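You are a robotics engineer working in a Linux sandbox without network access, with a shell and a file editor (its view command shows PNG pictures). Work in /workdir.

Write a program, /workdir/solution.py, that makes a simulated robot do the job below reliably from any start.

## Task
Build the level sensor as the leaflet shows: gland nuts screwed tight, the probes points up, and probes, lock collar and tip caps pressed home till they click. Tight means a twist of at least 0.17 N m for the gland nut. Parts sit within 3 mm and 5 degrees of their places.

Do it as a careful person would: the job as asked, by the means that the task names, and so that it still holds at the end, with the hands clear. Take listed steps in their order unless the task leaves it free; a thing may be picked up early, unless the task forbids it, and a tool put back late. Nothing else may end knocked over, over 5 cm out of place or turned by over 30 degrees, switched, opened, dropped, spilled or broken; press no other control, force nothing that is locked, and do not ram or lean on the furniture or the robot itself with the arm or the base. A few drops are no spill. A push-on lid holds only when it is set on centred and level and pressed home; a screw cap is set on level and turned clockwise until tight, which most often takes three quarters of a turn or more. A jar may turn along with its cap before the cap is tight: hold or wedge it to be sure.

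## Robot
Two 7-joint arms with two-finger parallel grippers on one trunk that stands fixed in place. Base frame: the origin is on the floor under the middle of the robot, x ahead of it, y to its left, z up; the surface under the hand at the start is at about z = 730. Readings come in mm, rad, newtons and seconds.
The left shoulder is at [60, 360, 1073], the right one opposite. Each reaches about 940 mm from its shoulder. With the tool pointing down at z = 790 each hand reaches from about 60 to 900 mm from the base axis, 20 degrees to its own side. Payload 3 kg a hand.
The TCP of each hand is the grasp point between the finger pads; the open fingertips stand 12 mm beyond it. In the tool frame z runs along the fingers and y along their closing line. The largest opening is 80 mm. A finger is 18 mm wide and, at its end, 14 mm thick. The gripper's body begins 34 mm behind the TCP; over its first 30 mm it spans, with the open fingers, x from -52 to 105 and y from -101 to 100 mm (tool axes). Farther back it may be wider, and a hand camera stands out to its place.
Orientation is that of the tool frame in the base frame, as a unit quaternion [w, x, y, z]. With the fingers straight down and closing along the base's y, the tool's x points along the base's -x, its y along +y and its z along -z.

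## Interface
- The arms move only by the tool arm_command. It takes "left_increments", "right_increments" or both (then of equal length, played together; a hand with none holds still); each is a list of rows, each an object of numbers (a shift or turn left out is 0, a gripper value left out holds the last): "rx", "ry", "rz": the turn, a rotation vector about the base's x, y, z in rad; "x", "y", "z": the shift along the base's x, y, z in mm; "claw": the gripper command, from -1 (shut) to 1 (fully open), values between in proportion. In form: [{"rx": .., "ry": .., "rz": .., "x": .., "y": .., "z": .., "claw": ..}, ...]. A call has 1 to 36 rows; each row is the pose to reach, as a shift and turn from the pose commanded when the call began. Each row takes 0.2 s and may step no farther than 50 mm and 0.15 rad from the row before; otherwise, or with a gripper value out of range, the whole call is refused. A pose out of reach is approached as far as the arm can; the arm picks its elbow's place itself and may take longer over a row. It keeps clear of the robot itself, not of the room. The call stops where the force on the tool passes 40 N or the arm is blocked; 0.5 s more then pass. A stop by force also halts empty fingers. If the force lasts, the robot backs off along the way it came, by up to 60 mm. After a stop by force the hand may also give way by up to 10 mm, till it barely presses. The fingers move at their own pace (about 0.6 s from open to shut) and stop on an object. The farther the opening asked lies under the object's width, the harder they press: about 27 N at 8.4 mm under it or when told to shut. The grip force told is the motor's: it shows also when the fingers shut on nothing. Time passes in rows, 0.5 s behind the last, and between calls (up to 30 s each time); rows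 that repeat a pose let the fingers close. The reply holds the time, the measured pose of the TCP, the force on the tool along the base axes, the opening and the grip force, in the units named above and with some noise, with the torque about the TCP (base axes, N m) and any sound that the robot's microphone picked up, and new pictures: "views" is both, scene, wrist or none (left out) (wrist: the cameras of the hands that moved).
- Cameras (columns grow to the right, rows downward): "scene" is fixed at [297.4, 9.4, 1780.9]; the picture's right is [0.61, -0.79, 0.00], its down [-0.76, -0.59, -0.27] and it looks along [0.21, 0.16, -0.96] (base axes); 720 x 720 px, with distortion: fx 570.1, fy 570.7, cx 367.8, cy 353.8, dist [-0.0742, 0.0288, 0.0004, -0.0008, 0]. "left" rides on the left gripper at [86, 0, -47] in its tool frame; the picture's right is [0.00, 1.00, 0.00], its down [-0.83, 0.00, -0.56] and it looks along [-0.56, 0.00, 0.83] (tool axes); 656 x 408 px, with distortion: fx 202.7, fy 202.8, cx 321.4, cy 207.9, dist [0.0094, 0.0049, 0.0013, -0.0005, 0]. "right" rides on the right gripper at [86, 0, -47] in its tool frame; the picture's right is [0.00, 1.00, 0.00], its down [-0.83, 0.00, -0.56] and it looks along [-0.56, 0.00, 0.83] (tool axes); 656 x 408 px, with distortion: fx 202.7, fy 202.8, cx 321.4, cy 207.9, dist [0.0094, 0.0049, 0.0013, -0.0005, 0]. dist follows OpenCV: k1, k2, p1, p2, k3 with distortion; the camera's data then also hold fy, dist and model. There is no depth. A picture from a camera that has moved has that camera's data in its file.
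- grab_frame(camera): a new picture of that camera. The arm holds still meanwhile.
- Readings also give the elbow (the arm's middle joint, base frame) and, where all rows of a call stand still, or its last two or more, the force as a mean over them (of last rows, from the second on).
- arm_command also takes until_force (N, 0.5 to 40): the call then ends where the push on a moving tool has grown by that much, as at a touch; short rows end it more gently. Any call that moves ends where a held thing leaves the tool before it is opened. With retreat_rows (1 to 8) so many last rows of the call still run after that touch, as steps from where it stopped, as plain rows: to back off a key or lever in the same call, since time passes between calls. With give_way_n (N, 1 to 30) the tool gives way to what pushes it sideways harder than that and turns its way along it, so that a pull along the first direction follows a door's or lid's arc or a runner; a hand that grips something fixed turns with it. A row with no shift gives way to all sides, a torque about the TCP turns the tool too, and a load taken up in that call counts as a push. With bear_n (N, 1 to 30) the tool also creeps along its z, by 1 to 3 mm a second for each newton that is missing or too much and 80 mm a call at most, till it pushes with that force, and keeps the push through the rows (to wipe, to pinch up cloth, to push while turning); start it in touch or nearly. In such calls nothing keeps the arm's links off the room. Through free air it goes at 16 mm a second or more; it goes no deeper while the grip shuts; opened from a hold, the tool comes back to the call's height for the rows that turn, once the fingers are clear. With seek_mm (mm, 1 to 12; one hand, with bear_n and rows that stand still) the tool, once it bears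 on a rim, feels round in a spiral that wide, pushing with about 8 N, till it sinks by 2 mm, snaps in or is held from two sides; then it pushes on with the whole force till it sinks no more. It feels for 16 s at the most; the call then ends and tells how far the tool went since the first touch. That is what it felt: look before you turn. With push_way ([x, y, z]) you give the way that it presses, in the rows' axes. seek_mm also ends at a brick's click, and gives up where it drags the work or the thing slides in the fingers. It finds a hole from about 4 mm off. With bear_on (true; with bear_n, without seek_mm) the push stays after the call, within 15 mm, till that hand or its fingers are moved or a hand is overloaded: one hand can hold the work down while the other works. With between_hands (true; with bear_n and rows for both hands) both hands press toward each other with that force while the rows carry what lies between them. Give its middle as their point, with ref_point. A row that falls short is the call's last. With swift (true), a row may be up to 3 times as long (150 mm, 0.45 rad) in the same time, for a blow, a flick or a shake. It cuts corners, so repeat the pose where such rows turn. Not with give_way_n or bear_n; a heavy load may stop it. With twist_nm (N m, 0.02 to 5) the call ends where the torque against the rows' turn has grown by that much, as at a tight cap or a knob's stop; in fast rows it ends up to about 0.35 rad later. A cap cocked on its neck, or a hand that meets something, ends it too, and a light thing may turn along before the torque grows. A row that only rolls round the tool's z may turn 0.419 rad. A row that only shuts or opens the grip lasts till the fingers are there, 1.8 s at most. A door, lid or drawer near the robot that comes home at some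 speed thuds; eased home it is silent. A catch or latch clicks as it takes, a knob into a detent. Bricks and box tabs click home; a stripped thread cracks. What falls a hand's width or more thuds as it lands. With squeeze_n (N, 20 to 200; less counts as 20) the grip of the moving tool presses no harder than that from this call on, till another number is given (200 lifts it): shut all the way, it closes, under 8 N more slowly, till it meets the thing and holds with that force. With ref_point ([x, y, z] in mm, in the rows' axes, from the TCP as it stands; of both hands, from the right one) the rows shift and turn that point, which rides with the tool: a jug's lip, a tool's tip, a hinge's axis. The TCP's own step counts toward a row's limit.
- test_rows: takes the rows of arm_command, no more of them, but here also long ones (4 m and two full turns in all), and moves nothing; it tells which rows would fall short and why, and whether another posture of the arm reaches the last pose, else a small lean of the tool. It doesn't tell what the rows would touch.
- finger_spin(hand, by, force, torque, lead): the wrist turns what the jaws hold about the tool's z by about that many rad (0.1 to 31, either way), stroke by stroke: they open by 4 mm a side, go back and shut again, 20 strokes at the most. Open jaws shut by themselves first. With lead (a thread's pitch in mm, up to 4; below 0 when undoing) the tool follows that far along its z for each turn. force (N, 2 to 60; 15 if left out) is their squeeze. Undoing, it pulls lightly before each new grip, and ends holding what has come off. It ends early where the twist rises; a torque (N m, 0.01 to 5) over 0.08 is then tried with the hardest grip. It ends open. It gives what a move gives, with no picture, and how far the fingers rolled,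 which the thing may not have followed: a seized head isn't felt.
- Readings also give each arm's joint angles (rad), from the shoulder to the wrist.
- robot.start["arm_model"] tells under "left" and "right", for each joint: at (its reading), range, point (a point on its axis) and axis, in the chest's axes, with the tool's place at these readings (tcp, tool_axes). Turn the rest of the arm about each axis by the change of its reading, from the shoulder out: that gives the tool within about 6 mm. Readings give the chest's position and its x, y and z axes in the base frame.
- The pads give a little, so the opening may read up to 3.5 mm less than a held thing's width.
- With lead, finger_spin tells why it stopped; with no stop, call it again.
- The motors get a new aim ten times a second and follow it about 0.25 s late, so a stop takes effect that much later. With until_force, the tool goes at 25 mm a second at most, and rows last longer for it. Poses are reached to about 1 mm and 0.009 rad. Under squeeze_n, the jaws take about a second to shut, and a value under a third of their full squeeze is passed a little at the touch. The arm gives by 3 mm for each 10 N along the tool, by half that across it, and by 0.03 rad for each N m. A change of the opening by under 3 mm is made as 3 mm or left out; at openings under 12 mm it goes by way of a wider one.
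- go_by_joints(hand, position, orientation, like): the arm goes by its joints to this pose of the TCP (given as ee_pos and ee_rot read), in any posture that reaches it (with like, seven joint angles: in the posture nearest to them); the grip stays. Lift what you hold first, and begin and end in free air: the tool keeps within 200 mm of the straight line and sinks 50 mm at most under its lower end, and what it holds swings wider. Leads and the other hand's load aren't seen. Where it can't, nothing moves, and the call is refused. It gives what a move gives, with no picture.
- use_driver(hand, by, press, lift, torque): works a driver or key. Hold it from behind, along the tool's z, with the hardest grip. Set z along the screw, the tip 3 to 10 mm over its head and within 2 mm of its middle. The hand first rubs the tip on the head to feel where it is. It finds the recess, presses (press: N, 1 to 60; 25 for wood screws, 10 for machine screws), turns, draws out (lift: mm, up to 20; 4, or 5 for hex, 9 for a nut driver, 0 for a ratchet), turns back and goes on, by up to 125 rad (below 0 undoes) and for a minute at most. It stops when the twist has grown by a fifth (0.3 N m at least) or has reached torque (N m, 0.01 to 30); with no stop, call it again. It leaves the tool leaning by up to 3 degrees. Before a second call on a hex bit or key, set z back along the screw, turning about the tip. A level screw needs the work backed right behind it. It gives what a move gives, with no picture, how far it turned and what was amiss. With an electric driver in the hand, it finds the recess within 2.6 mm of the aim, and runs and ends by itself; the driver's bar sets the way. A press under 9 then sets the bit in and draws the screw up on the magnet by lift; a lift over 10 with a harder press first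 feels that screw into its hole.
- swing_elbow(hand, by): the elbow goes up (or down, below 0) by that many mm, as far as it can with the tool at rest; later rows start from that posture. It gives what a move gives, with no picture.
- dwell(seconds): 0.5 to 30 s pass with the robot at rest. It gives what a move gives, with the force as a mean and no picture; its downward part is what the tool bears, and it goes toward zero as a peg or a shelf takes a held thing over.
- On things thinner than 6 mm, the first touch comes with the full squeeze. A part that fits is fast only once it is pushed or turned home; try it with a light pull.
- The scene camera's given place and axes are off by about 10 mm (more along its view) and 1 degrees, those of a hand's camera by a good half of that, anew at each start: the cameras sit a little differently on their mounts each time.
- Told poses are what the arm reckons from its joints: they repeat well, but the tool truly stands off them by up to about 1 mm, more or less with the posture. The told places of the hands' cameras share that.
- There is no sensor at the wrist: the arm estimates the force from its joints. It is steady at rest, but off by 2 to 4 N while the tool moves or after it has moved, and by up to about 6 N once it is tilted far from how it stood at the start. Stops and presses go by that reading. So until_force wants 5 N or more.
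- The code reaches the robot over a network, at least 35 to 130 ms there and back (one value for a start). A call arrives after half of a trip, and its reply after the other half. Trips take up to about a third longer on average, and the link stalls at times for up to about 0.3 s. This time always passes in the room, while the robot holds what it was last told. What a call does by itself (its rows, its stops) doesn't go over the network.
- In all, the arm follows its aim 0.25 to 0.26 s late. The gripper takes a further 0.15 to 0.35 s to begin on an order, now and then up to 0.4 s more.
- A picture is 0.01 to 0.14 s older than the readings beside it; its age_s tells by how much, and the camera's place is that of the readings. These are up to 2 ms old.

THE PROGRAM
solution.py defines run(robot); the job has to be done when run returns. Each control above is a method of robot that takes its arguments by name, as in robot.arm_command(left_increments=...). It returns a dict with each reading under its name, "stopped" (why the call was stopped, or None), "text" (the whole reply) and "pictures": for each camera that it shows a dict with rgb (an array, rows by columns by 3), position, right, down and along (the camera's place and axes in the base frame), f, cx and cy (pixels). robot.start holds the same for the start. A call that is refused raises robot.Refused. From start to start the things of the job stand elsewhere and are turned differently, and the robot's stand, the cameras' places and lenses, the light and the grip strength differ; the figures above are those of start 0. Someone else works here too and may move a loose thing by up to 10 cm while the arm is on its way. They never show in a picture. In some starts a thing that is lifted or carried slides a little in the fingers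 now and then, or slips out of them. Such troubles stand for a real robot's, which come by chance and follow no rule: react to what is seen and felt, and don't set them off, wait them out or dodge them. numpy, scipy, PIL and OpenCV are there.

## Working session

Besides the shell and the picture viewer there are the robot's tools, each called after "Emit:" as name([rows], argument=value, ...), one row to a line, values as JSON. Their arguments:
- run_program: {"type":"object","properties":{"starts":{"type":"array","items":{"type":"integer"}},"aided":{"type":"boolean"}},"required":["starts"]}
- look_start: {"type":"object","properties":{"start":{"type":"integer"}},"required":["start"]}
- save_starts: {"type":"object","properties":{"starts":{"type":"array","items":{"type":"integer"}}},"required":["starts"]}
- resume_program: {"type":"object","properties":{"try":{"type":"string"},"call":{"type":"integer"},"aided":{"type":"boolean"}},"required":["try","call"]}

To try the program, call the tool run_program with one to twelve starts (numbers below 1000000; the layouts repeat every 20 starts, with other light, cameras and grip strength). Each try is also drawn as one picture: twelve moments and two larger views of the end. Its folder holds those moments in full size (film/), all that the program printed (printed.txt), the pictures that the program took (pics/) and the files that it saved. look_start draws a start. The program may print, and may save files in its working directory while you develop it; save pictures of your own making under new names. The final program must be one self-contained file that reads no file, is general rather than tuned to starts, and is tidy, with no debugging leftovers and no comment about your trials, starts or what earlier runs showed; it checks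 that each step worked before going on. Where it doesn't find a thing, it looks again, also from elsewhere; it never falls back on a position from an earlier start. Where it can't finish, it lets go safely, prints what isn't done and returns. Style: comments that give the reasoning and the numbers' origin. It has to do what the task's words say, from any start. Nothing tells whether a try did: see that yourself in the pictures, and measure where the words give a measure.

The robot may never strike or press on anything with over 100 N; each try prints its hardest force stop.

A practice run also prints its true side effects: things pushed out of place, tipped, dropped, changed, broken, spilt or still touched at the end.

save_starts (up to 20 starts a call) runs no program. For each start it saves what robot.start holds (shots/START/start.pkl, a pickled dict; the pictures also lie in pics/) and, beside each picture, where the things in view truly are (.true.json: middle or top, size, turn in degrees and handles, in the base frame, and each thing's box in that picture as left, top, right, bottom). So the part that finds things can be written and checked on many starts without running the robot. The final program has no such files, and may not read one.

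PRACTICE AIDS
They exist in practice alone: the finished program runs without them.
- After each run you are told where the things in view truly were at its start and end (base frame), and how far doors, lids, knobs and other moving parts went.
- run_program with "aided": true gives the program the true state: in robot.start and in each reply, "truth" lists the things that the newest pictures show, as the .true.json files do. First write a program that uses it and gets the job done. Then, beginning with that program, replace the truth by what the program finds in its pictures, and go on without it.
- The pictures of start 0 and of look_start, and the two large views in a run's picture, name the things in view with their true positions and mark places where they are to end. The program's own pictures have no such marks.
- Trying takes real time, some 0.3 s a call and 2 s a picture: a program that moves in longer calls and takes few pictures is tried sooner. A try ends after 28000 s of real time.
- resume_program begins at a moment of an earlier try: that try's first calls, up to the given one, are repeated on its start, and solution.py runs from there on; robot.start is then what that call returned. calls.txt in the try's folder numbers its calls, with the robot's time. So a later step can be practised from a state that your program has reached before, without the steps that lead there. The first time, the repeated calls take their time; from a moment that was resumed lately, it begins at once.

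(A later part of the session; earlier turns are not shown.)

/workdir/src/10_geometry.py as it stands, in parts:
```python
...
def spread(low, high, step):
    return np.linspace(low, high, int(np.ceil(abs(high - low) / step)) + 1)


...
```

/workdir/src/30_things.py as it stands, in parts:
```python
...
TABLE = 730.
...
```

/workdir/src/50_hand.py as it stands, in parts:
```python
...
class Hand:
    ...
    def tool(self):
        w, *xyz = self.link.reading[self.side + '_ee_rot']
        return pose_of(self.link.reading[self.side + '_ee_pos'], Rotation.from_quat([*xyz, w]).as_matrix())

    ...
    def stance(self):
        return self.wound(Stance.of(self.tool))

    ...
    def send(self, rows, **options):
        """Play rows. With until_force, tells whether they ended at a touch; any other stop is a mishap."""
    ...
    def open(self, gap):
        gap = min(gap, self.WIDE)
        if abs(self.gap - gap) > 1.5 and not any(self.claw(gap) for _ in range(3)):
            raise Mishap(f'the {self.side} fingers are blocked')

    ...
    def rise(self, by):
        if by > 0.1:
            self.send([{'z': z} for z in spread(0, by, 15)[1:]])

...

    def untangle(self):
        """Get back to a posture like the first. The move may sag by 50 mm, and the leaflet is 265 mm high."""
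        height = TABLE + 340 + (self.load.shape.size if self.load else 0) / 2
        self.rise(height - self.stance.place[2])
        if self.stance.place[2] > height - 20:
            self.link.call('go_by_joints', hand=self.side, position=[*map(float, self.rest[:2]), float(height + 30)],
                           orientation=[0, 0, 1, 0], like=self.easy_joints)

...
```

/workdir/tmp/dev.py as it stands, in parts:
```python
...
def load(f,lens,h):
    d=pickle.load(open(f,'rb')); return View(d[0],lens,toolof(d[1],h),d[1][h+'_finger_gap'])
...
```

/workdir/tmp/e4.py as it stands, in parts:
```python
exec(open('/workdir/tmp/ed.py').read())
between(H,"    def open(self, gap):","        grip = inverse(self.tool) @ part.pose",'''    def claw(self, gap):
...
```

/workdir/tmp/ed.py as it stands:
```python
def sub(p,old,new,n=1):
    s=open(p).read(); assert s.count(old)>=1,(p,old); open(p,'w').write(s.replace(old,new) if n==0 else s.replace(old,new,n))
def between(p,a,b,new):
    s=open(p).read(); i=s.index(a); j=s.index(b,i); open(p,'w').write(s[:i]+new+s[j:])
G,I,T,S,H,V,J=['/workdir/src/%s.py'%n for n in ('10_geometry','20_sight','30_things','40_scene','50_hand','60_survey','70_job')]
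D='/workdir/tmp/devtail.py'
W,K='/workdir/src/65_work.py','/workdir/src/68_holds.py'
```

```bash
cd /workdir && for s in 57 40; do echo "=== $s"; grep -v "test:" runs/021_start$s/log.txt > tmp/l.txt; n=$(grep -n "MISHAP" tmp/l.txt | head -1 | cut -d: -f1); sed -n "$((n-16)),$((n+3))p" tmp/l.txt | cut -c1-230; done; echo; grep -h finger_spin runs/02[01]_start*/log.txt | sed 's/.*\] //' | sed 's/[0-9.]\+ *$//' | sed 's/0\.[0-9]*/X/g' | awk '{$1=int($1)}1' | sort | uniq -c | sort -rn | cut -c1-220
```

```text
=== 57
 408.9 #248     fit(pick) 0.80 gland nut d [-0.2  0.4  0. ] 
 414.9 #253   take gland nut [783.1  41.6 739. ] t0 right gap 23.1 stance [782.3  41.3 748.5] 20 -12 -0 grip [ 3.1  0.  18.3] up -12
 414.9 #253   offer 
 421.7 #258   look v046 right [524.4 138.  823.7] 59 -12 q [ 0.6  0.7  0.3  1.8 -0.2  0.4 -0.1]
 421.7 #258   regard steady 0.79 z 0.88 free 0.89 dfoot [-0.1 -0.1 -0.5] dlean 0.0 err [-0.   0.6 -0.2] truetilt 0
 421.7 #258     fit(track) 0.86 sensor head d [0.3 0.9 0. ] 
 421.7 #258   track True [525.4 138.5 730. ] 179.1
 425.8 #263     arm_command 6 [525.4, 138.0, 807.4] [0.2, 0.0, -0.6] 23.1 stopped in row 9 (right hand): TOUCH  
 428.3 #263   screw 
 430.8 #265   release [525.4 138.  807.3] 59 -12
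 433.7 #269     swing_elbow 0 [525.4, 138.0, 829.3] [-0.4, 0.6, -2.0] 33.0 None  
 439.8 #275     finger_spin 0 [525.1, 137.6, 803.3] [0.6, 1.9, -1.1] 37.2 None  18.675
 505.0 #276     finger_spin 0 [524.4, 138.2, 802.9] [1.3, -1.5, -1.0] 36.9 None  10.472
 570.9 #277     finger_spin 0 [524.5, 138.2, 802.9] [2.2, -1.1, -1.4] 23.1 the arm has no room for the strokes  0.035
 598.3 #277 == gland nut in the middle go 1 
 598.3 #298   UNTANGLE right
 602.9 #320 MISHAP in build_in the right arm found no way to where it has to go
 602.9 #320 == gland nut in the middle go 2 
 602.9 #341   UNTANGLE right
 607.3 #363 MISHAP in build_in the right arm found no way to where it has to go
=== 40
 430.8 #247     fit(pick) 0.77 gland nut d [-0.2  0.3  0. ] 
 437.0 #252   take gland nut [728.3  63.4 739. ] t0 right gap 23.0 stance [727.2  63.2 747.8] 190 12 0 grip [-2.5  0.  17.7] up 12
 437.0 #252   offer 
 443.6 #257   look v046 right [474.  190.1 823.2] 135 12 q [ 0.8  0.8  0.2  1.6 -0.5  0.9 -1.1]
 443.6 #257   regard steady 0.60 z 0.57 free 0.75 dfoot [-0.3 -0.  -0.1] dlean 0.0 err [ 0.7 -0.5  0.4] truetilt 0
 443.6 #257     fit(track) 0.57 sensor head d [-0.2  0.1  0. ] 
 443.6 #257   track True [474.6 188.8 730. ] -0.0
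 447.8 #262     arm_command 6 [473.8, 189.6, 806.6] [0.9, -1.5, -1.4] 23.0 stopped in row 9 (right hand): TOUCH  
 450.3 #262   screw 
 452.1 #264   release [473.6 189.7 805.6] 135 12
 455.4 #268     swing_elbow 0 [474.1, 188.5, 829.8] [1.0, -0.2, -2.2] 33.0 None  
 461.4 #274     finger_spin 0 [474.5, 189.3, 804.1] [0.1, -0.9, -1.2] 35.8 None  18.5
 525.0 #275     finger_spin 0 [472.5, 187.2, 804.2] [1.8, -0.5, -1.3] 36.5 None  10.472
 590.2 #276     finger_spin 0 [471.6, 188.4, 804.5] [0.3, 0.1, -2.2] 22.7 the arm has no room for the strokes  0.035
 620.2 #276 == gland nut in the middle go 1 
 620.2 #297   UNTANGLE right
 624.5 #319 MISHAP in build_in the right arm found no way to where it has to go
 624.5 #319 == gland nut in the middle go 2 
 624.5 #340   UNTANGLE right
 630.1 #362 MISHAP in build_in the right arm found no way to where it has to go

     39 36 None
     33 36 the twist at the wrist rose to the torque asked for
     29 35 the twist at the wrist rose to the torque asked for
     27 35 None
     20 37 None
      3 37 the twist at the wrist rose to the torque asked for
      1 23 the arm has no room for the strokes
      1 22 the arm has no room for the strokes
```

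```bash
cd /workdir && grep -n finger_spin runs/021_start57/calls.txt | cut -c1-400; for s in 57 40 59 58 49 46; do echo == $s; grep -h "finger_spin\|release" runs/021_start$s/log.txt | grep -B1 finger_spin | grep -v '^--' | cut -c1-190; done
```

```text
221:221 334.0 s finger_spin
222:222 380.4 s finger_spin
275:275 505.0 s finger_spin
276:276 570.9 s finger_spin
277:277 598.3 s finger_spin
== 57
 262.8 #212   release [478.6 138.5 806.4] 89 -27
 270.4 #221     finger_spin 0 [479.3, 140.5, 803.4] [0.5, 0.9, -2.6] 35.7 None  18.675
 334.0 #222     finger_spin 0 [479.8, 139.4, 802.4] [1.5, 1.6, -1.0] 36.0 the twist at the wrist rose to the torque asked for  7.086
 430.8 #265   release [525.4 138.  807.3] 59 -12
 439.8 #275     finger_spin 0 [525.1, 137.6, 803.3] [0.6, 1.9, -1.1] 37.2 None  18.675
 505.0 #276     finger_spin 0 [524.4, 138.2, 802.9] [1.3, -1.5, -1.0] 36.9 None  10.472
 570.9 #277     finger_spin 0 [524.5, 138.2, 802.9] [2.2, -1.1, -1.4] 23.1 the arm has no room for the strokes  0.035
== 40
 266.1 #213   release [519.6 189.7 806.3] 90 0
 270.0 #218     finger_spin 0 [519.7, 188.8, 804.1] [0.0, 1.0, -2.8] 37.4 None  18.5
 335.3 #219     finger_spin 0 [519.9, 189.0, 801.8] [1.0, -1.2, -1.1] 36.8 the twist at the wrist rose to the torque asked for  8.133
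 452.1 #264   release [473.6 189.7 805.6] 135 12
 461.4 #274     finger_spin 0 [474.5, 189.3, 804.1] [0.1, -0.9, -1.2] 35.8 None  18.5
 525.0 #275     finger_spin 0 [472.5, 187.2, 804.2] [1.8, -0.5, -1.3] 36.5 None  10.472
 590.2 #276     finger_spin 0 [471.6, 188.4, 804.5] [0.3, 0.1, -2.2] 22.7 the arm has no room for the strokes  0.035
== 59
 251.0 #204   release [425.8 190.7 805.8] 90 0
 254.8 #209     finger_spin 0 [424.8, 189.5, 803.6] [1.4, 3.6, -1.2] 37.1 None  18.5
 316.9 #210     finger_spin 0 [424.7, 189.5, 801.9] [0.8, -0.2, -1.3] 36.0 the twist at the wrist rose to the torque asked for  6.789
 434.2 #261   release [470.3 191.6 806.3] -120 0
 438.0 #266     finger_spin 0 [469.4, 191.3, 801.9] [0.8, -0.9, 0.4] 36.3 None  18.151
 500.6 #267     finger_spin 0 [467.6, 191.7, 800.2] [0.6, -0.2, 0.3] 36.8 the twist at the wrist rose to the torque asked for  7.243
 600.5 #315   release [514.6 187.8 806.2] 116 -0
 601.5 #317     finger_spin 0 [514.3, 187.5, 802.5] [0.3, 2.6, -1.8] 36.8 None  19.024
 663.5 #318     finger_spin 0 [514.2, 188.0, 801.5] [1.8, 1.0, -1.5] 36.0 the twist at the wrist rose to the torque asked for  6.178
== 58
 245.1 #206   release [571.6 134.7 805.2] 90 0
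 248.8 #211     finger_spin 0 [571.2, 134.7, 801.7] [0.0, -0.6, 0.8] 36.0 None  18.5
 310.8 #212     finger_spin 0 [570.2, 133.8, 798.9] [-0.8, -1.6, 1.4] 35.6 the twist at the wrist rose to the torque asked for  13.963
 425.2 #251   release [526.5 133.3 806.6] 119 0
 428.9 #256     finger_spin 0 [525.9, 134.6, 802.3] [0.8, -1.1, 0.2] 36.0 None  19.199
 491.5 #257     finger_spin 0 [525.3, 134.2, 800.4] [-0.6, -2.6, 0.4] 35.6 the twist at the wrist rose to the torque asked for  10.769
 603.1 #299   release [478.2 136.7 805.2] 134 32
 608.6 #305     finger_spin 0 [478.1, 135.0, 803.9] [-0.8, -1.0, 0.6] 36.0 None  18.675
 670.7 #306     finger_spin 0 [478.3, 133.6, 802.6] [0.4, 0.7, 1.0] 35.6 the twist at the wrist rose to the torque asked for  8.727
== 49
 285.6 #232   release [374.2 215.7 806.8] -90 0
 289.5 #237     finger_spin 0 [373.9, 217.7, 803.3] [-1.6, 1.0, 2.2] 37.0 None  18.675
 353.8 #238     finger_spin 0 [373.9, 217.4, 802.7] [-0.2, 2.9, 2.8] 36.8 the twist at the wrist rose to the torque asked for  8.517
 468.0 #284   release [419.4 216.2 805.6] 119 -0
 471.8 #289     finger_spin 0 [419.4, 215.8, 803.7] [0.9, 1.0, -0.7] 37.4 None  19.024
 536.1 #290     finger_spin 0 [419.4, 215.6, 801.9] [0.9, 2.8, -1.7] 36.8 the twist at the wrist rose to the torque asked for  8.57
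 635.8 #332   release [466.1 213.3 805.8] 120 1
 638.6 #336     finger_spin 0 [466.0, 213.6, 802.7] [1.0, 2.6, 0.9] 36.8 None  18.85
 703.7 #337     finger_spin 0 [465.9, 213.5, 801.1] [1.6, 2.2, -0.6] 35.7 the twist at the wrist rose to the torque asked for  7.714
== 46
 294.4 #232   release [466.3 114.  805.7] 90 12
 303.7 #242     finger_spin 0 [467.0, 112.8, 803.4] [-0.9, -0.3, -0.1] 37.1 None  18.675
 368.2 #243     finger_spin 0 [467.3, 112.0, 801.0] [0.3, -0.9, -1.1] 36.0 the twist at the wrist rose to the torque asked for  11.292
 495.8 #286   release [422.1 113.1 806. ] 59 -0
 500.1 #291     finger_spin 0 [421.5, 112.5, 803.9] [-0.5, 1.2, 0.0] 35.7 None  18.151
 562.8 #292     finger_spin 0 [422.2, 111.7, 803.3] [-0.3, 0.7, -0.1] 35.7 the twist at the wrist rose to the torque asked for  10.402
 672.6 #330   release [375.5 113.5 806.7] 118 -6
 682.7 #340     finger_spin 0 [374.0, 112.2, 804.0] [0.8, -0.6, 0.1] 35.7 None  18.675
 745.7 #341     finger_spin 0 [373.3, 113.0, 803.5] [1.3, 0.3, 0.2] 36.5 the twist at the wrist rose to the torque asked for  8.238
```

```bash
cd /workdir && cp solution.py tmp/sol_021.py && sed -n 262,278p runs/021_start57/calls.txt && cat > solution.py <<'E'
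def run(robot):
    s=robot.start
    print(s['right_ee_pos'],s['right_ee_rot'],s['right_joint angles'],s['right_finger_gap'])
    for i in range(3):
        r=robot.finger_spin(hand='right',by=31,force=15,torque=0.25,lead=1.5)
        print(r['text'][:300]); print(r['right_ee_pos'],r['right_ee_rot'],r['right_joint angles'],r['right_finger_gap'],r['right_gripper_force'],r['stopped'],r.get('fingers rolled'))
E
```

```text
262 425.8 s arm_command
263 428.3 s arm_command
264 429.2 s arm_command
265 430.8 s arm_command
266 430.9 s test_rows
267 431.9 s arm_command
268 433.7 s arm_command
269 434.7 s swing_elbow
270 435.9 s arm_command
271 436.9 s arm_command
272 437.8 s arm_command
273 438.8 s arm_command
274 439.8 s arm_command
275 505.0 s finger_spin
276 570.9 s finger_spin
277 598.3 s finger_spin
278 598.5 s test_rows
```

Emit:
resume_program(try="021_start57", call=274, aided=true)

```text
start 57: the program ran to its end; ended at 589 s after 3 calls; force stops 0; side effects: none; picture: runs/022_start57/film.png
truly, at the start (base frame, mm): sensor head middle [608.0, 250.0, 762.0], turned -146.0 degrees; flange gasket middle [548.0, 575.0, 753.0], turned -95.0 degrees; mounting plate middle [620.0, 568.0, 753.0], turned -95.0 degrees; yellow sleeve middle [695.0, -90.0, 800.0], turned -90.0 degrees; red sleeve middle [695.0, -145.0, 800.0], turned -90.0 degrees; green sleeve middle [695.0, -35.0, 800.0], turned -90.0 degrees; spacer bar middle [625.0, -15.0, 755.0], turned -90.0 degrees; gland nut middle [783.0, 42.0, 739.0], turned -159.0 degrees; ground probe middle [702.0, 646.0, 842.0], turned -95.0 degrees; tip cap middle [533.0, -115.0, 750.0], turned -90.0 degrees; gland nut middle [464.0, 4.0, 743.0], turned 21.0 degrees; ground probe middle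 [697.0, 596.0, 842.0], turned -95.0 degrees; tip cap middle [654.0, -197.0, 736.0], turned -110.0 degrees; gland nut middle [756.0, -70.0, 742.0], turned -96.0 degrees; ground probe middle [693.0, 546.0, 842.0], turned -95.0 degrees; tip cap middle [481.0, -75.0, 745.0], turned 100.0 degrees
truly, at the end (base frame, mm): sensor head middle [515.0, 137.0, 762.0], turned -180.0 degrees; flange gasket middle [525.0, 138.0, 776.0], turned 0.0 degrees; mounting plate middle [525.0, 137.0, 780.0], turned 1.0 degrees; yellow sleeve middle [695.0, -90.0, 800.0], turned -90.0 degrees; red sleeve middle [695.0, -145.0, 800.0], turned -90.0 degrees; green sleeve middle [695.0, -35.0, 800.0], turned -90.0 degrees; spacer bar middle [625.0, -15.0, 755.0], turned -90.0 degrees; gland nut middle [525.0, 137.0, 792.0], turned -130.0 degrees; ground probe middle [702.0, 646.0, 842.0], turned -95.0 degrees; tip cap middle [533.0, -115.0, 750.0], turned -90.0 degrees; gland nut middle [479.0, 137.0, 792.0], turned -81.0 degrees; ground probe middle [697.0, 596.0, 842.0], turned -95.0 degrees; tip cap middle [654.0, -197.0, 736.0], turned -110.0 degrees; gland nut middle [756.0, -70.0, 742.0], turned -96.0 degrees; ground probe middle [693.0, 546.0, 842.0], turned -95.0 degrees; tip cap middle [481.0, -75.0, 745.0], turned 99.0 degrees
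[525.2, 138.7, 807.0] [0.0, -0.706, 0.708, 0.001] [0.646, 0.77, 0.197, 1.653, -0.201, 0.738, -0.632] 33.0
time_s: 504.9
left_ee_pos: [330.1, 559.9, 1100.3]
left_ee_rot: [0.0, -0.001, 1.0, 0.003]
left_ft_force: [0.2, -0.2, -1.3]
left_mean force: [0.22, -0.18, -1.28]
left_torque: [-0.13, 0.06, 0.13]
left_finger_gap: 79.8
left_gripper_force: 0.1
left_joint angles: [-0.302, -0.731, -0.288, 2.634, -0.208, 1.
[525.3, 137.8, 804.0] [0.0, 0.644, 0.765, 0.003] [1.026, 0.778, -0.234, 1.658, 0.244, 0.728, 2.075] 37.5 0.0 None 18.675
time_s: 560.8
left_ee_pos: [330.0, 559.9, 1100.3]
left_ee_rot: [0.0, -0.001, 1.0, 0.003]
left_ft_force: [-0.9, -0.1, -1.0]
left_mean force: [-0.95, -0.11, -0.98]
left_torque: [-0.12, -0.04, 0.1]
left_finger_gap: 79.8
left_gripper_force: 0.1
left_joint angles: [-0.302, -0.731, -0.288, 2.634, -0.208, 
[525.3, 137.9, 802.2] [-0.002, -0.515, 0.857, -0.001] [0.597, 0.787, 0.253, 1.648, -0.267, 0.745, -0.106] 36.6 0.0 the twist at the wrist rose to the torque asked for 7.959
time_s: 588.6
left_ee_pos: [330.1, 559.9, 1100.3]
left_ee_rot: [0.0, -0.001, 1.0, 0.003]
left_ft_force: [0.1, 0.2, -1.2]
left_mean force: [0.07, 0.18, -1.23]
left_torque: [-0.12, 0.08, 0.06]
left_finger_gap: 79.8
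left_gripper_force: 0.1
left_joint angles: [-0.302, -0.731, -0.288, 2.634, -0.208, 1.22
[524.8, 137.5, 801.7] [0.001, 0.862, -0.507, 0.001] [0.443, 0.827, 0.433, 1.642, -0.461, 0.777, -0.991] 36.0 0.2 the twist at the wrist rose to the torque asked for 3.194
```

```bash
cd /workdir && python - <<'E'
exec(open('tmp/ed.py').read())
sub(H,'''    def untangle(self):
        """Get back to a posture like the first. The move may sag by 50 mm, and the leaflet is 265 mm high."""
        height = TABLE + 340 + (self.load.shape.size if self.load else 0) / 2
        self.rise(height - self.stance.place[2])
''','''    def unwind(self):
        """Roll the wrist back to the middle of its range."""
        roll = self.leftward * (self.link.reading[self.side + '_joint angles'][6] + np.pi / 4)
        if abs(roll) > 0.2:
            self.send([dict(zip(('rx', 'ry', 'rz'), angle * self.tool[:3, 2])) for angle in spread(0, roll, 0.14)[1:]])

    def untangle(self):
        """Get back to a posture like the first. The move may sag by 50 mm, and the leaflet is 265 mm high."""
        height = TABLE + 340 + (self.load.shape.size if self.load else 0) / 2
        self.rise(height - self.stance.place[2])
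        self.unwind()
''')
E
grep -n "def spread" -A4 src/10_geometry.py; cat src/10_geometry.py | sed -n 1,124p
```

```text
71:def spread(low, high, step):
72-    return np.linspace(low, high, int(np.ceil(abs(high - low) / step)) + 1)
73-
74-
75-def block(xs, ys, zs, step=1e9):
import itertools
import re
from collections import namedtuple
from contextlib import suppress
from functools import lru_cache

import cv2
import numpy as np
from scipy.ndimage import map_coordinates
from scipy.spatial.transform import Rotation

# ---------------------------------------------------------------------------
# Geometry. Lengths are in mm and angles in degrees; a pose is a 4 x 4 matrix.
# ---------------------------------------------------------------------------

UP = np.array([0., 0., 1.])
FINGERS_DOWN = np.diag([-1., 1., -1., 1.])


def pose_of(place, rotation=np.eye(3)):
    pose = np.eye(4)
    pose[:3, :3], pose[:3, 3] = rotation, place
    return pose


def frame(place=(0, 0, 0), yaw=0., tilt=0., roll=0.):
    """The pose whose z axis leans by `tilt` toward the bearing `yaw`, and whose y axis rises by `roll`."""
    (cy, ct, cr), (sy, st, sr) = np.cos(np.radians([yaw, tilt, roll])), np.sin(np.radians([yaw, tilt, roll]))
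    return pose_of(place, [[cy * ct - sy * sr * st, -sy * cr, cy * st + sy * sr * ct],
                           [sy * ct + cy * sr * st, cy * cr, sy * st - cy * sr * ct], [-cr * st, sr, cr * ct]])


def nudge(step):
    """The pose of a shift (mm) and a rotation vector (degrees)."""
    return pose_of(step[:3], cv2.Rodrigues(np.radians(step[3:6]))[0])


def inverse(pose):
    return pose_of(-pose[:3, 3] @ pose[:3, :3], pose[:3, :3].T)


def carry(pose, points):
    return np.asarray(points, float) @ pose[:3, :3].T + pose[:3, 3]


def unit(vectors):
    return vectors / (np.linalg.norm(vectors, axis=-1, keepdims=True) + 1e-9)


def bearing(vector):
    return np.degrees(np.arctan2(vector[1], vector[0]))


def heading(yaw):
    return frame(yaw=yaw)[:3, 0]


def tilt_of(pose):
    return np.degrees(np.arccos(np.clip(pose[2, 2], -1, 1)))


def wrap(angle, period=360):
    return (angle + period / 2) % period - period / 2


def apart(a, b):
    """The distance of two places as seen from above."""
    return np.hypot(a[0] - b[0], a[1] - b[1])


def spread(low, high, step):
    return np.linspace(low, high, int(np.ceil(abs(high - low) / step)) + 1)


def block(xs, ys, zs, step=1e9):
    """Points on the edges and faces of a box, at most `step` apart."""
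    grid = np.stack(np.meshgrid(*[spread(*ends, step) for ends in (xs, ys, zs)]), -1).reshape(-1, 3)
    return grid[((grid == grid.min(0)) | (grid == grid.max(0))).any(1)]


def slab(length, width, zs, at=(0, 0), step=1e9):
    return block((-length / 2, length / 2), (-width / 2, width / 2), zs, step) + (*at, 0)


def lathe(profile, at=(0, 0), sides=20):
    """Points on a body of revolution with this profile of (radius, height)."""
    angles = np.arange(sides) * 2 * np.pi / sides
    return np.vstack([np.c_[at[0] + r * np.cos(angles), at[1] + r * np.sin(angles), np.full(sides, z)]
                      for r, z in profile])


def rod(radius, zs, at=(0, 0), sides=12):
    return lathe([(radius, z) for z in zs], at, sides)


class Stance(namedtuple('Stance', 'place yaw lean roll', defaults=(0., 0.))):
    """A pose of the TCP. The camera looks along `yaw`, a positive `lean` raises it, and `roll` is the
    slope of the closing line. Unlike a matrix, the yaw keeps count of whole turns, as the wrist has to."""

    @staticmethod
    def of(tool):
        return Stance(tool[:3, 3], bearing(tool[:3, 1]) - 90,
                      *np.degrees([np.arctan2(tool[2, 0], -tool[2, 2]), np.arcsin(np.clip(tool[2, 1], -1, 1))]))

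    @property
    def pose(self):
        return frame(*self) @ FINGERS_DOWN

    def shifted(self, step):
        return self._replace(place=self.place + step)

    def raised(self, by):
        return self.shifted(UP * by)


def path_through(stances, shift, turn):
    """The way through these stances in even steps of at most `shift` and `turn`, without its start."""
    table = np.array([[*stance.place, *stance[1:]] for stance in stances])
    shifts, turns = np.linalg.norm(np.diff(table, axis=0).reshape(-1, 2, 3), axis=2).T
    ends = np.cumsum([0, *np.maximum(shifts / shift, turns / turn) + 1e-9])
    steps = np.array([np.interp(spread(0, ends[-1], 1)[1:], ends, column) for column in table.T]).T
    return [Stance(step[:3], *step[3:]) for step in steps]
```

```bash
cd /workdir && sed -n 1,40p runs/021_start46/log.txt | cut -c1-200; echo; grep -v "test:" runs/021_start53/log.txt > tmp/l.txt; n=$(grep -n "nowhere" tmp/l.txt | head -1 | cut -d: -f1); grep -n "green sleeve" tmp/l.txt | cut -c1-200 | head -40
```

```text
   3.1 #3   look v001 left [ 399.7  420.1 1110.3] 0 -0 q [-0.  -0.7 -0.1  2.6 -0.1  1.2 -0.1]
   5.5 #6   look v002 right [ 399.8 -129.9 1110.1] 0 -0 q [ 0.2 -0.5  0.3  2.4  0.1  1.2  0.5]
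   5.5 #6     fit(find_leaflet) 0.25 leaflet d [2.9 0.5 0. ] 
   5.5 #6 MISHAP in survey the leaflet is not in sight
   7.7 #9   look v003 left [ 352.6  402.3 1109.5] 0 -0 q [-0.  -0.9 -0.1  2.7 -0.1  1.3 -0.1]
   9.4 #12   look v004 right [ 353.  -147.6 1109.9] 0 -0 q [ 0.3 -0.6  0.3  2.5  0.2  1.2  0.5]
   9.4 #12     fit(find_leaflet) 0.19 leaflet d [7.8 2.8 0. ] 
   9.4 #12 MISHAP in survey the leaflet is not in sight
  11.7 #15   look v005 left [ 424.8  376.8 1110.2] -0 0 q [ 0.  -0.6 -0.1  2.5 -0.   1.2 -0. ]
  13.3 #18   look v006 right [ 425.1 -173.2 1110.2] 0 0 q [ 0.2 -0.5  0.2  2.4  0.1  1.2  0.4]
  13.3 #18     fit(find_leaflet) 0.22 leaflet d [5.  5.5 0. ] 
  13.3 #18 MISHAP in survey the leaflet is not in sight
  15.7 #21   look v007 left [ 437.6  453.2 1110. ] -0 -0 q [-0.  -0.5 -0.2  2.5 -0.1  1.2 -0.2]
  17.4 #24   look v008 right [ 437.7  -97.4 1109.6] -0 -0 q [ 0.2 -0.3  0.3  2.3  0.1  1.2  0.5]
  17.4 #24     fit(find_leaflet) 0.26 leaflet d [2.2 0.9 0. ] 
  22.3 #29   look v009 right [ 374.5 -155.1  954.6] 0 0 q [ 0.3 -0.4  0.3  2.8  0.2  0.7  0.5]
  25.7 #32   look v010 right [ 427.4 -222.6  954.1] 75 -0 q [ 0.4 -0.3  0.   2.7  0.   0.7 -1. ]
  29.1 #35   look v011 right [ 505.2 -189.9  955.4] 150 0 q [ 0.5 -0.  -0.1  2.4 -0.   0.7 -2.2]
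  32.5 #38   look v012 right [ 494.7 -105.1  954.3] 225 0 q [ 0.5  0.  -0.   2.4 -0.   0.7 -3.4]
  32.5 #38   best 0.72 gland nut [ 328.9 -251.6  748. ] t0 err [0.9 0.4 0. ] truetilt 0
  32.5 #38   best 0.71 gland nut [636.8 -39.3 739. ] t0 err [-0.2  1.7  0. ] truetilt 0
  32.5 #38   best 0.61 gland nut [306.9 -91.2 739. ] t0 err [-0.1 -0.2  0. ] truetilt 0
  32.5 #38   best 0.30 gland nut [ 544.7 -183.   750.8] t90 err [ -92.3 -142.    11.8] truetilt 0
  32.5 #38   best 0.54 gland nut [635.8 -41.  741.8] t90 err [-1.2  0.   2.8] truetilt 0
  32.5 #38   best 0.60 gland nut [307.  -91.1 739. ] t0 err [-0.  -0.1  0. ] truetilt 0
  32.5 #38   best 0.00 gland nut [668.7 -87.9 739. ] t0 err [ 31.7 -46.9   0. ] truetilt 0
  32.5 #38   best 0.77 lock collar [ 503.4 -214.1  744. ] t0 
  32.5 #38   best 0.18 lock collar [ 545.4 -243.7  746.8] t90 
  32.5 #38   best 0.77 tip cap [ 364.1 -220.1  744.8] t90 err [ 1.1 -0.1 -0.2] truetilt 90
  32.5 #38   best 0.76 tip cap [ 480.4 -268.5  744.8] t90 err [ 0.4  0.5 -0.2] truetilt 90
  32.5 #38   best 0.16 tip cap [ 229.9 -395.8  735.8] t90 err [-133.1 -175.8   -9.2] truetilt 90
  32.5 #38   best 0.70 tip cap [ 514.2 -156.2  744.8] t90 err [ 0.2  0.8 -0.2] truetilt 90
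  32.5 #38   best 0.11 tip cap [ 226.1 -320.5  735.8] t90 err [-136.9 -100.5   -9.2] truetilt 90
  32.5 #38   best 0.06 tip cap [ 226.2 -345.1  735.8] t90 err [-136.8 -125.1   -9.2] truetilt 90
  32.5 #38   best 0.11 tip cap [ 225.3 -308.   735.8] t90 err [-137.7  -88.    -9.2] truetilt 90
  46.9 #43   look v013 left [385.3 474.4 954.4] 0 -0 q [-0.1 -0.5 -0.3  2.9 -0.2  0.7 -0.2]
  50.3 #46   look v014 left [437.4 543.3 954.9] -75 0 q [ 0.2 -0.2 -0.6  2.6 -0.2  0.7 -1.6]
  55.7 #51   look v015 left [471.7 485.5 954.9] -150 0 q [ 0.5 -0.2 -0.8  2.6 -0.2  0.7 -2.7]
  65.5 #56   look v016 left [436.8 407.5 954.9] 75 0 q [-0.1 -0.3 -0.1  2.7 -0.   0.7  1.2]
  65.5 #56     fit(find_leaflet) 0.45 leaflet d [7.9 6.4 0. ] 

362:1078.4 #577 == green sleeve at the cable gland go 0 
366:1090.2 #587   best 0.67 green sleeve [545.7 -84.6 800.7] t0 err [0.7 0.4 0.7] truetilt 0
367:1090.2 #587   plan right green sleeve 544 16
368:1090.2 #587   pick green sleeve [545.7 -84.6 800.7] t0 
370:1099.0 #593     fit(pick) 0.80 green sleeve d [-0.4  0.   0. ] 
371:1105.1 #598   take green sleeve [545.8 -84.6 800.7] t0 right gap 11.3 stance [545.7 -84.3 858.1] 80 -0 -0 grip [  0.3   0.  118.4] up 0
379:1129.2 #610 == green sleeve at the cable gland go 1 
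385:1136.6 #618   search green sleeve [465.2 173.3 862. ] t0 {'everywhere': True}
393:1164.3 #639   best 0.57 green sleeve [466.4 172.9 861.6] t1 err [ 0.4 -1.1 -0.4] truetilt 1
394:1164.3 #639   best 0.02 green sleeve [564.2 174.2 735.8] t90 err [  98.2    0.2 -126.2] truetilt 1
395:1164.3 #639   best 0.02 green sleeve [570.3 174.4 735.8] t90 err [ 104.3    0.4 -126.2] truetilt 1
396:1164.3 #639   best 0.07 green sleeve [501.1 201.9 806.8] t90 err [ 35.1  27.9 -55.2] truetilt 1
397:1164.3 #639   best 0.04 green sleeve [511.3 173.2 806.8] t90 err [ 45.3  -0.8 -55.2] truetilt 1
403:1183.5 #655   best 0.24 green sleeve [477.2 159.2 842.9] t102 err [ 11.2 -14.8 -19.1] truetilt 1
404:1183.5 #655   best 0.25 green sleeve [489.5 143.5 836.6] t95 err [ 23.5 -30.5 -25.4] truetilt 1
405:1183.5 #655   best 0.12 green sleeve [506.7 155.9 806.8] t90 err [ 40.7 -18.1 -55.2] truetilt 1
406:1183.5 #655   best 0.08 green sleeve [519.2 152.5 788.8] t90 err [ 53.2 -21.5 -73.2] truetilt 1
407:1183.5 #655   best 0.00 green sleeve [550.3 140.8 735.8] t90 err [  84.3  -33.2 -126.2] truetilt 1
412:1201.6 #671   best 0.68 green sleeve [466.2 172.8 859. ] t180 err [ 0.2 -1.2 -3. ] truetilt 1
413:1201.6 #671   best 0.08 green sleeve [423.4 167.2 806.8] t90 err [  3.4  -6.8 -55.2] truetilt 0
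414:1201.6 #671   best 0.07 green sleeve [353.7 152.4 806.8] t90 err [-20.3 -21.6 -55.2] truetilt 0
415:1201.6 #671   best 0.02 green sleeve [397.1 163.2 806.8] t90 err [-22.9 -10.8 -55.2] truetilt 0
416:1201.6 #671   best 0.30 green sleeve [323.7 148.  788.8] t90 err [-50.3 -26.  -73.2] truetilt 0
421:1222.3 #685   best 0.71 green sleeve [464.7 173.4 830.2] t178 err [ -1.3  -0.6 -31.8] truetilt 1
422:1222.3 #685   best 0.21 green sleeve [490.  219.2 831.2] t88 err [ 24.   45.2 -30.8] truetilt 1
423:1222.3 #685   best 0.17 green sleeve [468.7 181.3 806.8] t90 err [  2.7   7.3 -55.2] truetilt 1
428:1235.4 #697   best 0.72 green sleeve [465.4 172.8 863.7] t179 err [-0.6 -1.2  1.7] truetilt 1
429:1235.4 #697   best 0.72 green sleeve [464.9 173.2 844. ] t0 err [ -1.1  -0.8 -18. ] truetilt 1
430:1235.4 #697   best 0.13 green sleeve [466.1 166.1 806.8] t90 err [  0.1  -7.9 -55.2] truetilt 1
431:1235.4 #697   best 0.74 green sleeve [465.2 172.9 862. ] t0 err [-0.8 -1.1  0. ] truetilt 1
432:1235.4 #697   best 0.00 green sleeve [548.  -85.2 818.2] t4 err [  82.  -259.2  -43.8] truetilt 1
451:1307.7 #751   best 0.00 green sleeve [546.8 -82.1 803. ] t4 err [  80.8 -256.1  -59. ] truetilt 1
460:1348.3 #777 MISHAP in build_in a green sleeve is nowhere to be seen
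461:1348.3 #777 == green sleeve at the cable gland go 7 
468:1358.9 #785 DONE green sleeve at the cable gland
```

```bash
cd /workdir && sed -n 371,392p tmp/l.txt | cut -c1-200; sed -n 458,470p tmp/l.txt | cut -c1-200; cat tmp/dev.py; grep -h "fit(find_leaflet)" runs/02[01]_start*/log.txt | awk '{print $4}' | tr '\n' ' '
```

```text
1105.1 #598   take green sleeve [545.8 -84.6 800.7] t0 right gap 11.3 stance [545.7 -84.3 858.1] 80 -0 -0 grip [  0.3   0.  118.4] up 0
1105.1 #598   offer 
1113.4 #603   look v099 right [ 465.4  174.1 1094.2] 225 0 q [-1.7 -0.5  2.5  1.5  0.3  1.3 -3.2]
1113.4 #603   regard steady 0.72 z 0.75 free 0.76 dfoot [-1.4  0.7 -0. ] dlean 0.6 err [-0.2  0.3  0.8] truetilt 1
1113.4 #603     fit(track) 0.80 sensor head d [-2.1 -1.9  0. ] 
1113.4 #603   track True [419.7 173.5 730. ] 0.3
1120.4 #608   lay 
1129.2 #610   release [466.7 174.5 933.4] 226 0
1129.2 #610 == green sleeve at the cable gland go 1 
1133.4 #615   look v100 right [ 401.8  155.5 1019.5] 225 0 q [-1.5 -0.3  2.4  1.9  0.2  1.  -3.1]
1136.6 #618   look v101 right [ 398.5  186.5 1019.5] 150 -0 q [-1.4 -0.5  2.3  1.7  0.4  1.1 -1.9]
1136.6 #618     fit(track) 0.84 sensor head d [-0.4 -0.4  0. ] 
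1136.6 #618   track True [419.2 173.1 730. ] 0.2
1136.6 #618   found_in None clicks 3 0
1136.6 #618   search green sleeve [465.2 173.3 862. ] t0 {'everywhere': True}
1142.1 #621   look v102 right [ 352.2 -147.3 1109.9] -0 -0 q [-1.8  0.8  2.5  2.5 -0.4  1.3  1. ]
1143.9 #624   look v103 left [ 352.2  403.3 1110.1] -0 -0 q [-0.3 -0.9  0.2  2.7  0.1  1.3 -0.3]
1146.5 #627     swing_elbow 0 [330.1, -379.4, 1100.7] [0.2, 1.3, 1.4] 80.0 None  
1150.6 #630   look v104 left [442.7 149.2 986.7] -15 0 q [-0.2 -0.3  0.7  2.5  0.2  0.8  0.1]
1153.8 #633   look v105 left [430.6 178.3 985.7] 60 0 q [-0.4 -0.4  0.9  2.6  0.4  0.9  1.2]
1161.5 #636   look v106 left [394.1 149.1 986.4] -165 0 q [ 0.3 -0.4  0.2  2.7  0.1  0.8 -2.4]
1164.3 #639   look v107 left [432.9 141.8 986.2] -225 -0 q [ 0.5 -0.2  0.1  2.6  0.   0.8 -3.4]
1340.6 #774   look v146 left [573.6 716.7 940.6] 75 -0 q [-0.4  0.4 -0.3  1.9  0.1  0.9  0.6]
1348.3 #777   look v147 left [546.5 680.5 941.3] -150 0 q [-0.8  0.3  0.2  2.1 -0.1  0.8 -3.1]
1348.3 #777 MISHAP in build_in a green sleeve is nowhere to be seen
1348.3 #777 == green sleeve at the cable gland go 7 
1354.2 #781   look v148 left [ 397.8  160.8 1019.9] -150 0 q [-0.3 -0.6  0.8  2.6  0.5  1.  -2.5]
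1357.4 #784     swing_elbow 0 [425.8, 149.1, 1018.7] [-0.8, 1.1, 1.1] 79.8 None  
1358.9 #785   look v149 left [ 425.8  149.1 1018.7] -75 -0 q [-0.1 -0.4  0.6  2.5  0.3  0.9 -1. ]
1358.9 #785     fit(track) 0.64 sensor head d [-0.3 -1.   0. ] 
1358.9 #785   track True [419. 172. 730.] 0.1
1358.9 #785   found_in (array([ 0.3, -0.5, -0.2]), 't1.0', 'err [-0.2 -1.5 -0.2] truetilt 1') clicks 3 0
1358.9 #785 DONE green sleeve at the cable gland
1358.9 #785 STATE 11
1358.9 #785 == spacer bar go 0 
import glob,json,pickle,sys,time
from PIL import Image
import os
for _f in sorted(glob.glob('/workdir/src/*.py')): exec(compile(open(_f).read(),_f,'exec'))
np.set_printoptions(suppress=True,precision=2,linewidth=170)
DIRS=sorted(glob.glob('/workdir/runs/011_*'))
def toolof(r,h):
    q=r[h+'_ee_rot']; return pose_of(r[h+'_ee_pos'],Rotation.from_quat([*q[1:],q[0]]).as_matrix())
def load(f,lens,h):
    d=pickle.load(open(f,'rb')); return View(d[0],lens,toolof(d[1],h),d[1][h+'_finger_gap'])
def lensof(f): return Lens(pickle.load(open(f,'rb'))[0])
def draw(v,pieces,size=400,pad=10,img=None,box=None):
    allp=np.vstack(pieces);lo=np.maximum(allp.min(0)-pad,0).astype(int);hi=np.minimum(allp.max(0)+pad,[655,407]).astype(int)
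    if box is not None: lo,hi=np.array(box[:2]),np.array(box[2:])
    if (hi<=lo+2).any(): return np.zeros((10,10,3),np.uint8)
    sc=size/max(hi-lo); src=v.rgb if img is None else img
    if src.ndim==2: src=np.dstack([src*255.]*3)
    im=cv2.resize(src[lo[1]:hi[1],lo[0]:hi[0]].astype(np.float32),None,fx=sc,fy=sc,interpolation=cv2.INTER_CUBIC).clip(0,255).astype(np.uint8)
    for p in pieces:
        h=cv2.convexHull((((np.clip(p,-2000,2000)-lo+.5)*sc-.5)*16).astype(np.int32));cv2.polylines(im,[h],True,(255,0,255),1,cv2.LINE_AA,4)
    return np.ascontiguousarray(im[::-1,::-1])
def label(im,t): cv2.putText(im,str(t),(2,11),0,.4,(0,255,255),1); return im
def sheet(ims,cols,f='a.png'):
    ims=[np.dstack([(i*255).clip(0,255).astype(np.uint8)]*3) if i.ndim==2 else i for i in ims]
    H=max(i.shape[0] for i in ims);W=max(i.shape[1] for i in ims)
    ims=[np.pad(i,((0,H-i.shape[0]),(0,W-i.shape[1]),(0,0))) for i in ims]
    while len(ims)%cols: ims.append(np.zeros_like(ims[0]))
    Image.fromarray(np.vstack([np.hstack(ims[i:i+cols]) for i in range(0,len(ims),cols)])).save('/workdir/tmp/'+f)
def truth(d,n): return [t for t in json.load(open(d+'/truth.json')) if n in t['name']]
SHAPES={s.name:s for s in (HEAD,GASKET,PLATE,SPACER,NUT,PROBE,COLLAR,CAP,LEAFLET,ROD_BOARD,SLEEVE_BOARD,*SLEEVES.values())}
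def lv(run,n):
    d=pickle.load(open(glob.glob('/workdir/runs/%s*'%run)[0]+'/v%03d.pkl'%n,'rb'))
    if d['picture']['rgb'].ndim<3: d['picture']['rgb']=cv2.imdecode(d['picture']['rgb'],1)
    L=Lens(d['picture']); L.gain=d['gain']; L.mount=d['mount']; v=View(d['picture'],L,d['tool'],d['gap']); v.d=d
    sc=Scene(); ps=[Part(SHAPES[n],p) for n,p in d['parts']]; sc.boards,sc.parts=ps[:2],ps[2:]; v.scene=sc; sc.table=d.get('table',sc.table)
    v.load=d['load'] and min((p for p in sc.parts if p.shape.name==d['load'][0]),key=lambda p:np.abs(p.pose-d['load'][1]).sum())
    return v
def ov(v,parts,size=400,pad=12,img=None,box=None):
    return draw(v,[v.project(carry(p.pose,pts)) for p in parts for pts,_ in p.outlines_from(v)],size,pad,img,box)
def raw(v,parts,size=400,pad=12,img=None):
    allp=np.vstack([v.project(s) for p in parts for s in p.solids]);lo=np.maximum(allp.min(0)-pad,0).astype(int);hi=np.minimum(allp.max(0)+pad,[655,407]).astype(int)
    return draw(v,[np.array([[-99,-99],[-98,-99],[-99,-98.]])],size,pad,img,(*lo,*hi))
def named(v,n): return [p for p in v.scene.parts if n in p.shape.name]
def tru(v,n): return [t for t in v.d['truth'] if n in t['name']]
class FakeRobot:
    class Refused(Exception): pass
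    def __init__(s): s.start=pickle.load(open('/workdir/shots/0/start.pkl','rb'))
    def test_rows(s,**k): return {'text':''}
def fakejob(v):
    j=Job(FakeRobot()); j.scene.boards,j.scene.parts=v.scene.boards,v.scene.parts; j.work=Work(j.link,j.scene,named(v,'head')[0]); j.crew.hand=j.crew.hands[v.d['side']=='right']
    for h in j.crew.hands: h.margin=12
    j.scene.table=v.d.get('table',np.array([[250.,-400],[1100,850]]))
    for seat in SEATS:
        try: hm=j.work.home(seat)
        except Exception: break
        for p in j.scene.parts:
            if p.shape is seat.shape and np.linalg.norm(p.foot-hm[:3,3])<6: j.work.built[seat]=p
    j.rooms=[Clearance(j.scene,m) for m in (1.5,4)]; return j
def setpose(j,h,tool,gap=None):
    j.link.reading=dict(j.link.reading); q=Rotation.from_matrix(tool[:3,:3]).as_quat()
    j.link.reading[h.side+'_ee_pos']=tool[:3,3]; j.link.reading[h.side+'_ee_rot']=[q[3],*q[:3]]
    if gap is not None: j.link.reading[h.side+'_finger_gap']=gap
AM=pickle.load(open('/workdir/shots/0/start.pkl','rb'))['arm_model']
def fk(side,q):
    m=AM[side]; T=np.eye(4); pts=[]; axs=[]
    for a,p,ax,qq in zip(m['at'],m['point'],m['axis'],q):
        p=np.array(p); ax=np.array(ax); pts.append(carry(T,p)+(0,0,1073)); axs.append(T[:3,:3]@ax)
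        R=Rotation.from_rotvec(ax*(qq-a)).as_matrix(); T=T@pose_of(p-R@p,R)
    return np.array(pts),np.array(axs),carry(T,m['tcp'])+(0,0,1073)
def withtop(j,run):
    f=sorted(glob.glob(glob.glob('/workdir/runs/%s*'%run)[0]+'/state*.pkl'))[-1]
    class U(pickle.Unpickler):
        def persistent_load(_,i): return ([HEAD, GASKET, PLATE, SPACER, NUT, PROBE, COLLAR, CAP, LEAFLET, ROD_BOARD, SLEEVE_BOARD, *SLEEVES.values(),Part, Scene, Tabletop, Chart, Seat]+j.crew.hands)[i]
    st=U(open(f,'rb')).load()
    j.crew.tabletop=t=Tabletop.__new__(Tabletop); t.__dict__.update(st['top']); t.scene,t.chart=j.scene,Chart((600,250),800,5); t.cells=np.dstack([t.chart.xy,np.zeros(t.chart.xy.shape[:2])])
    return j
0.30 0.56 0.64 0.66 0.47 0.62 0.34 0.47 0.51 0.69 0.37 0.71 0.55 0.49 0.32 0.52 0.57 0.65 0.59 0.62 0.58 0.63 0.50 0.43 0.17 0.46 0.34 0.18 0.38 0.33 0.10 0.23 0.24 0.10 0.18 0.28 0.13 0.15 0.09 0.32 0.26 0.66 0.69 0.30 0.61 0.63 0.64 0.46 0.66 0.55 0.58 0.25 0.19 0.22 0.26 0.45 0.71 0.46 0.56 0.70 0.43 0.44 0.55 0.66 0.57 0.60 0.57 0.73 0.71 0.68 0.54 0.67 
```

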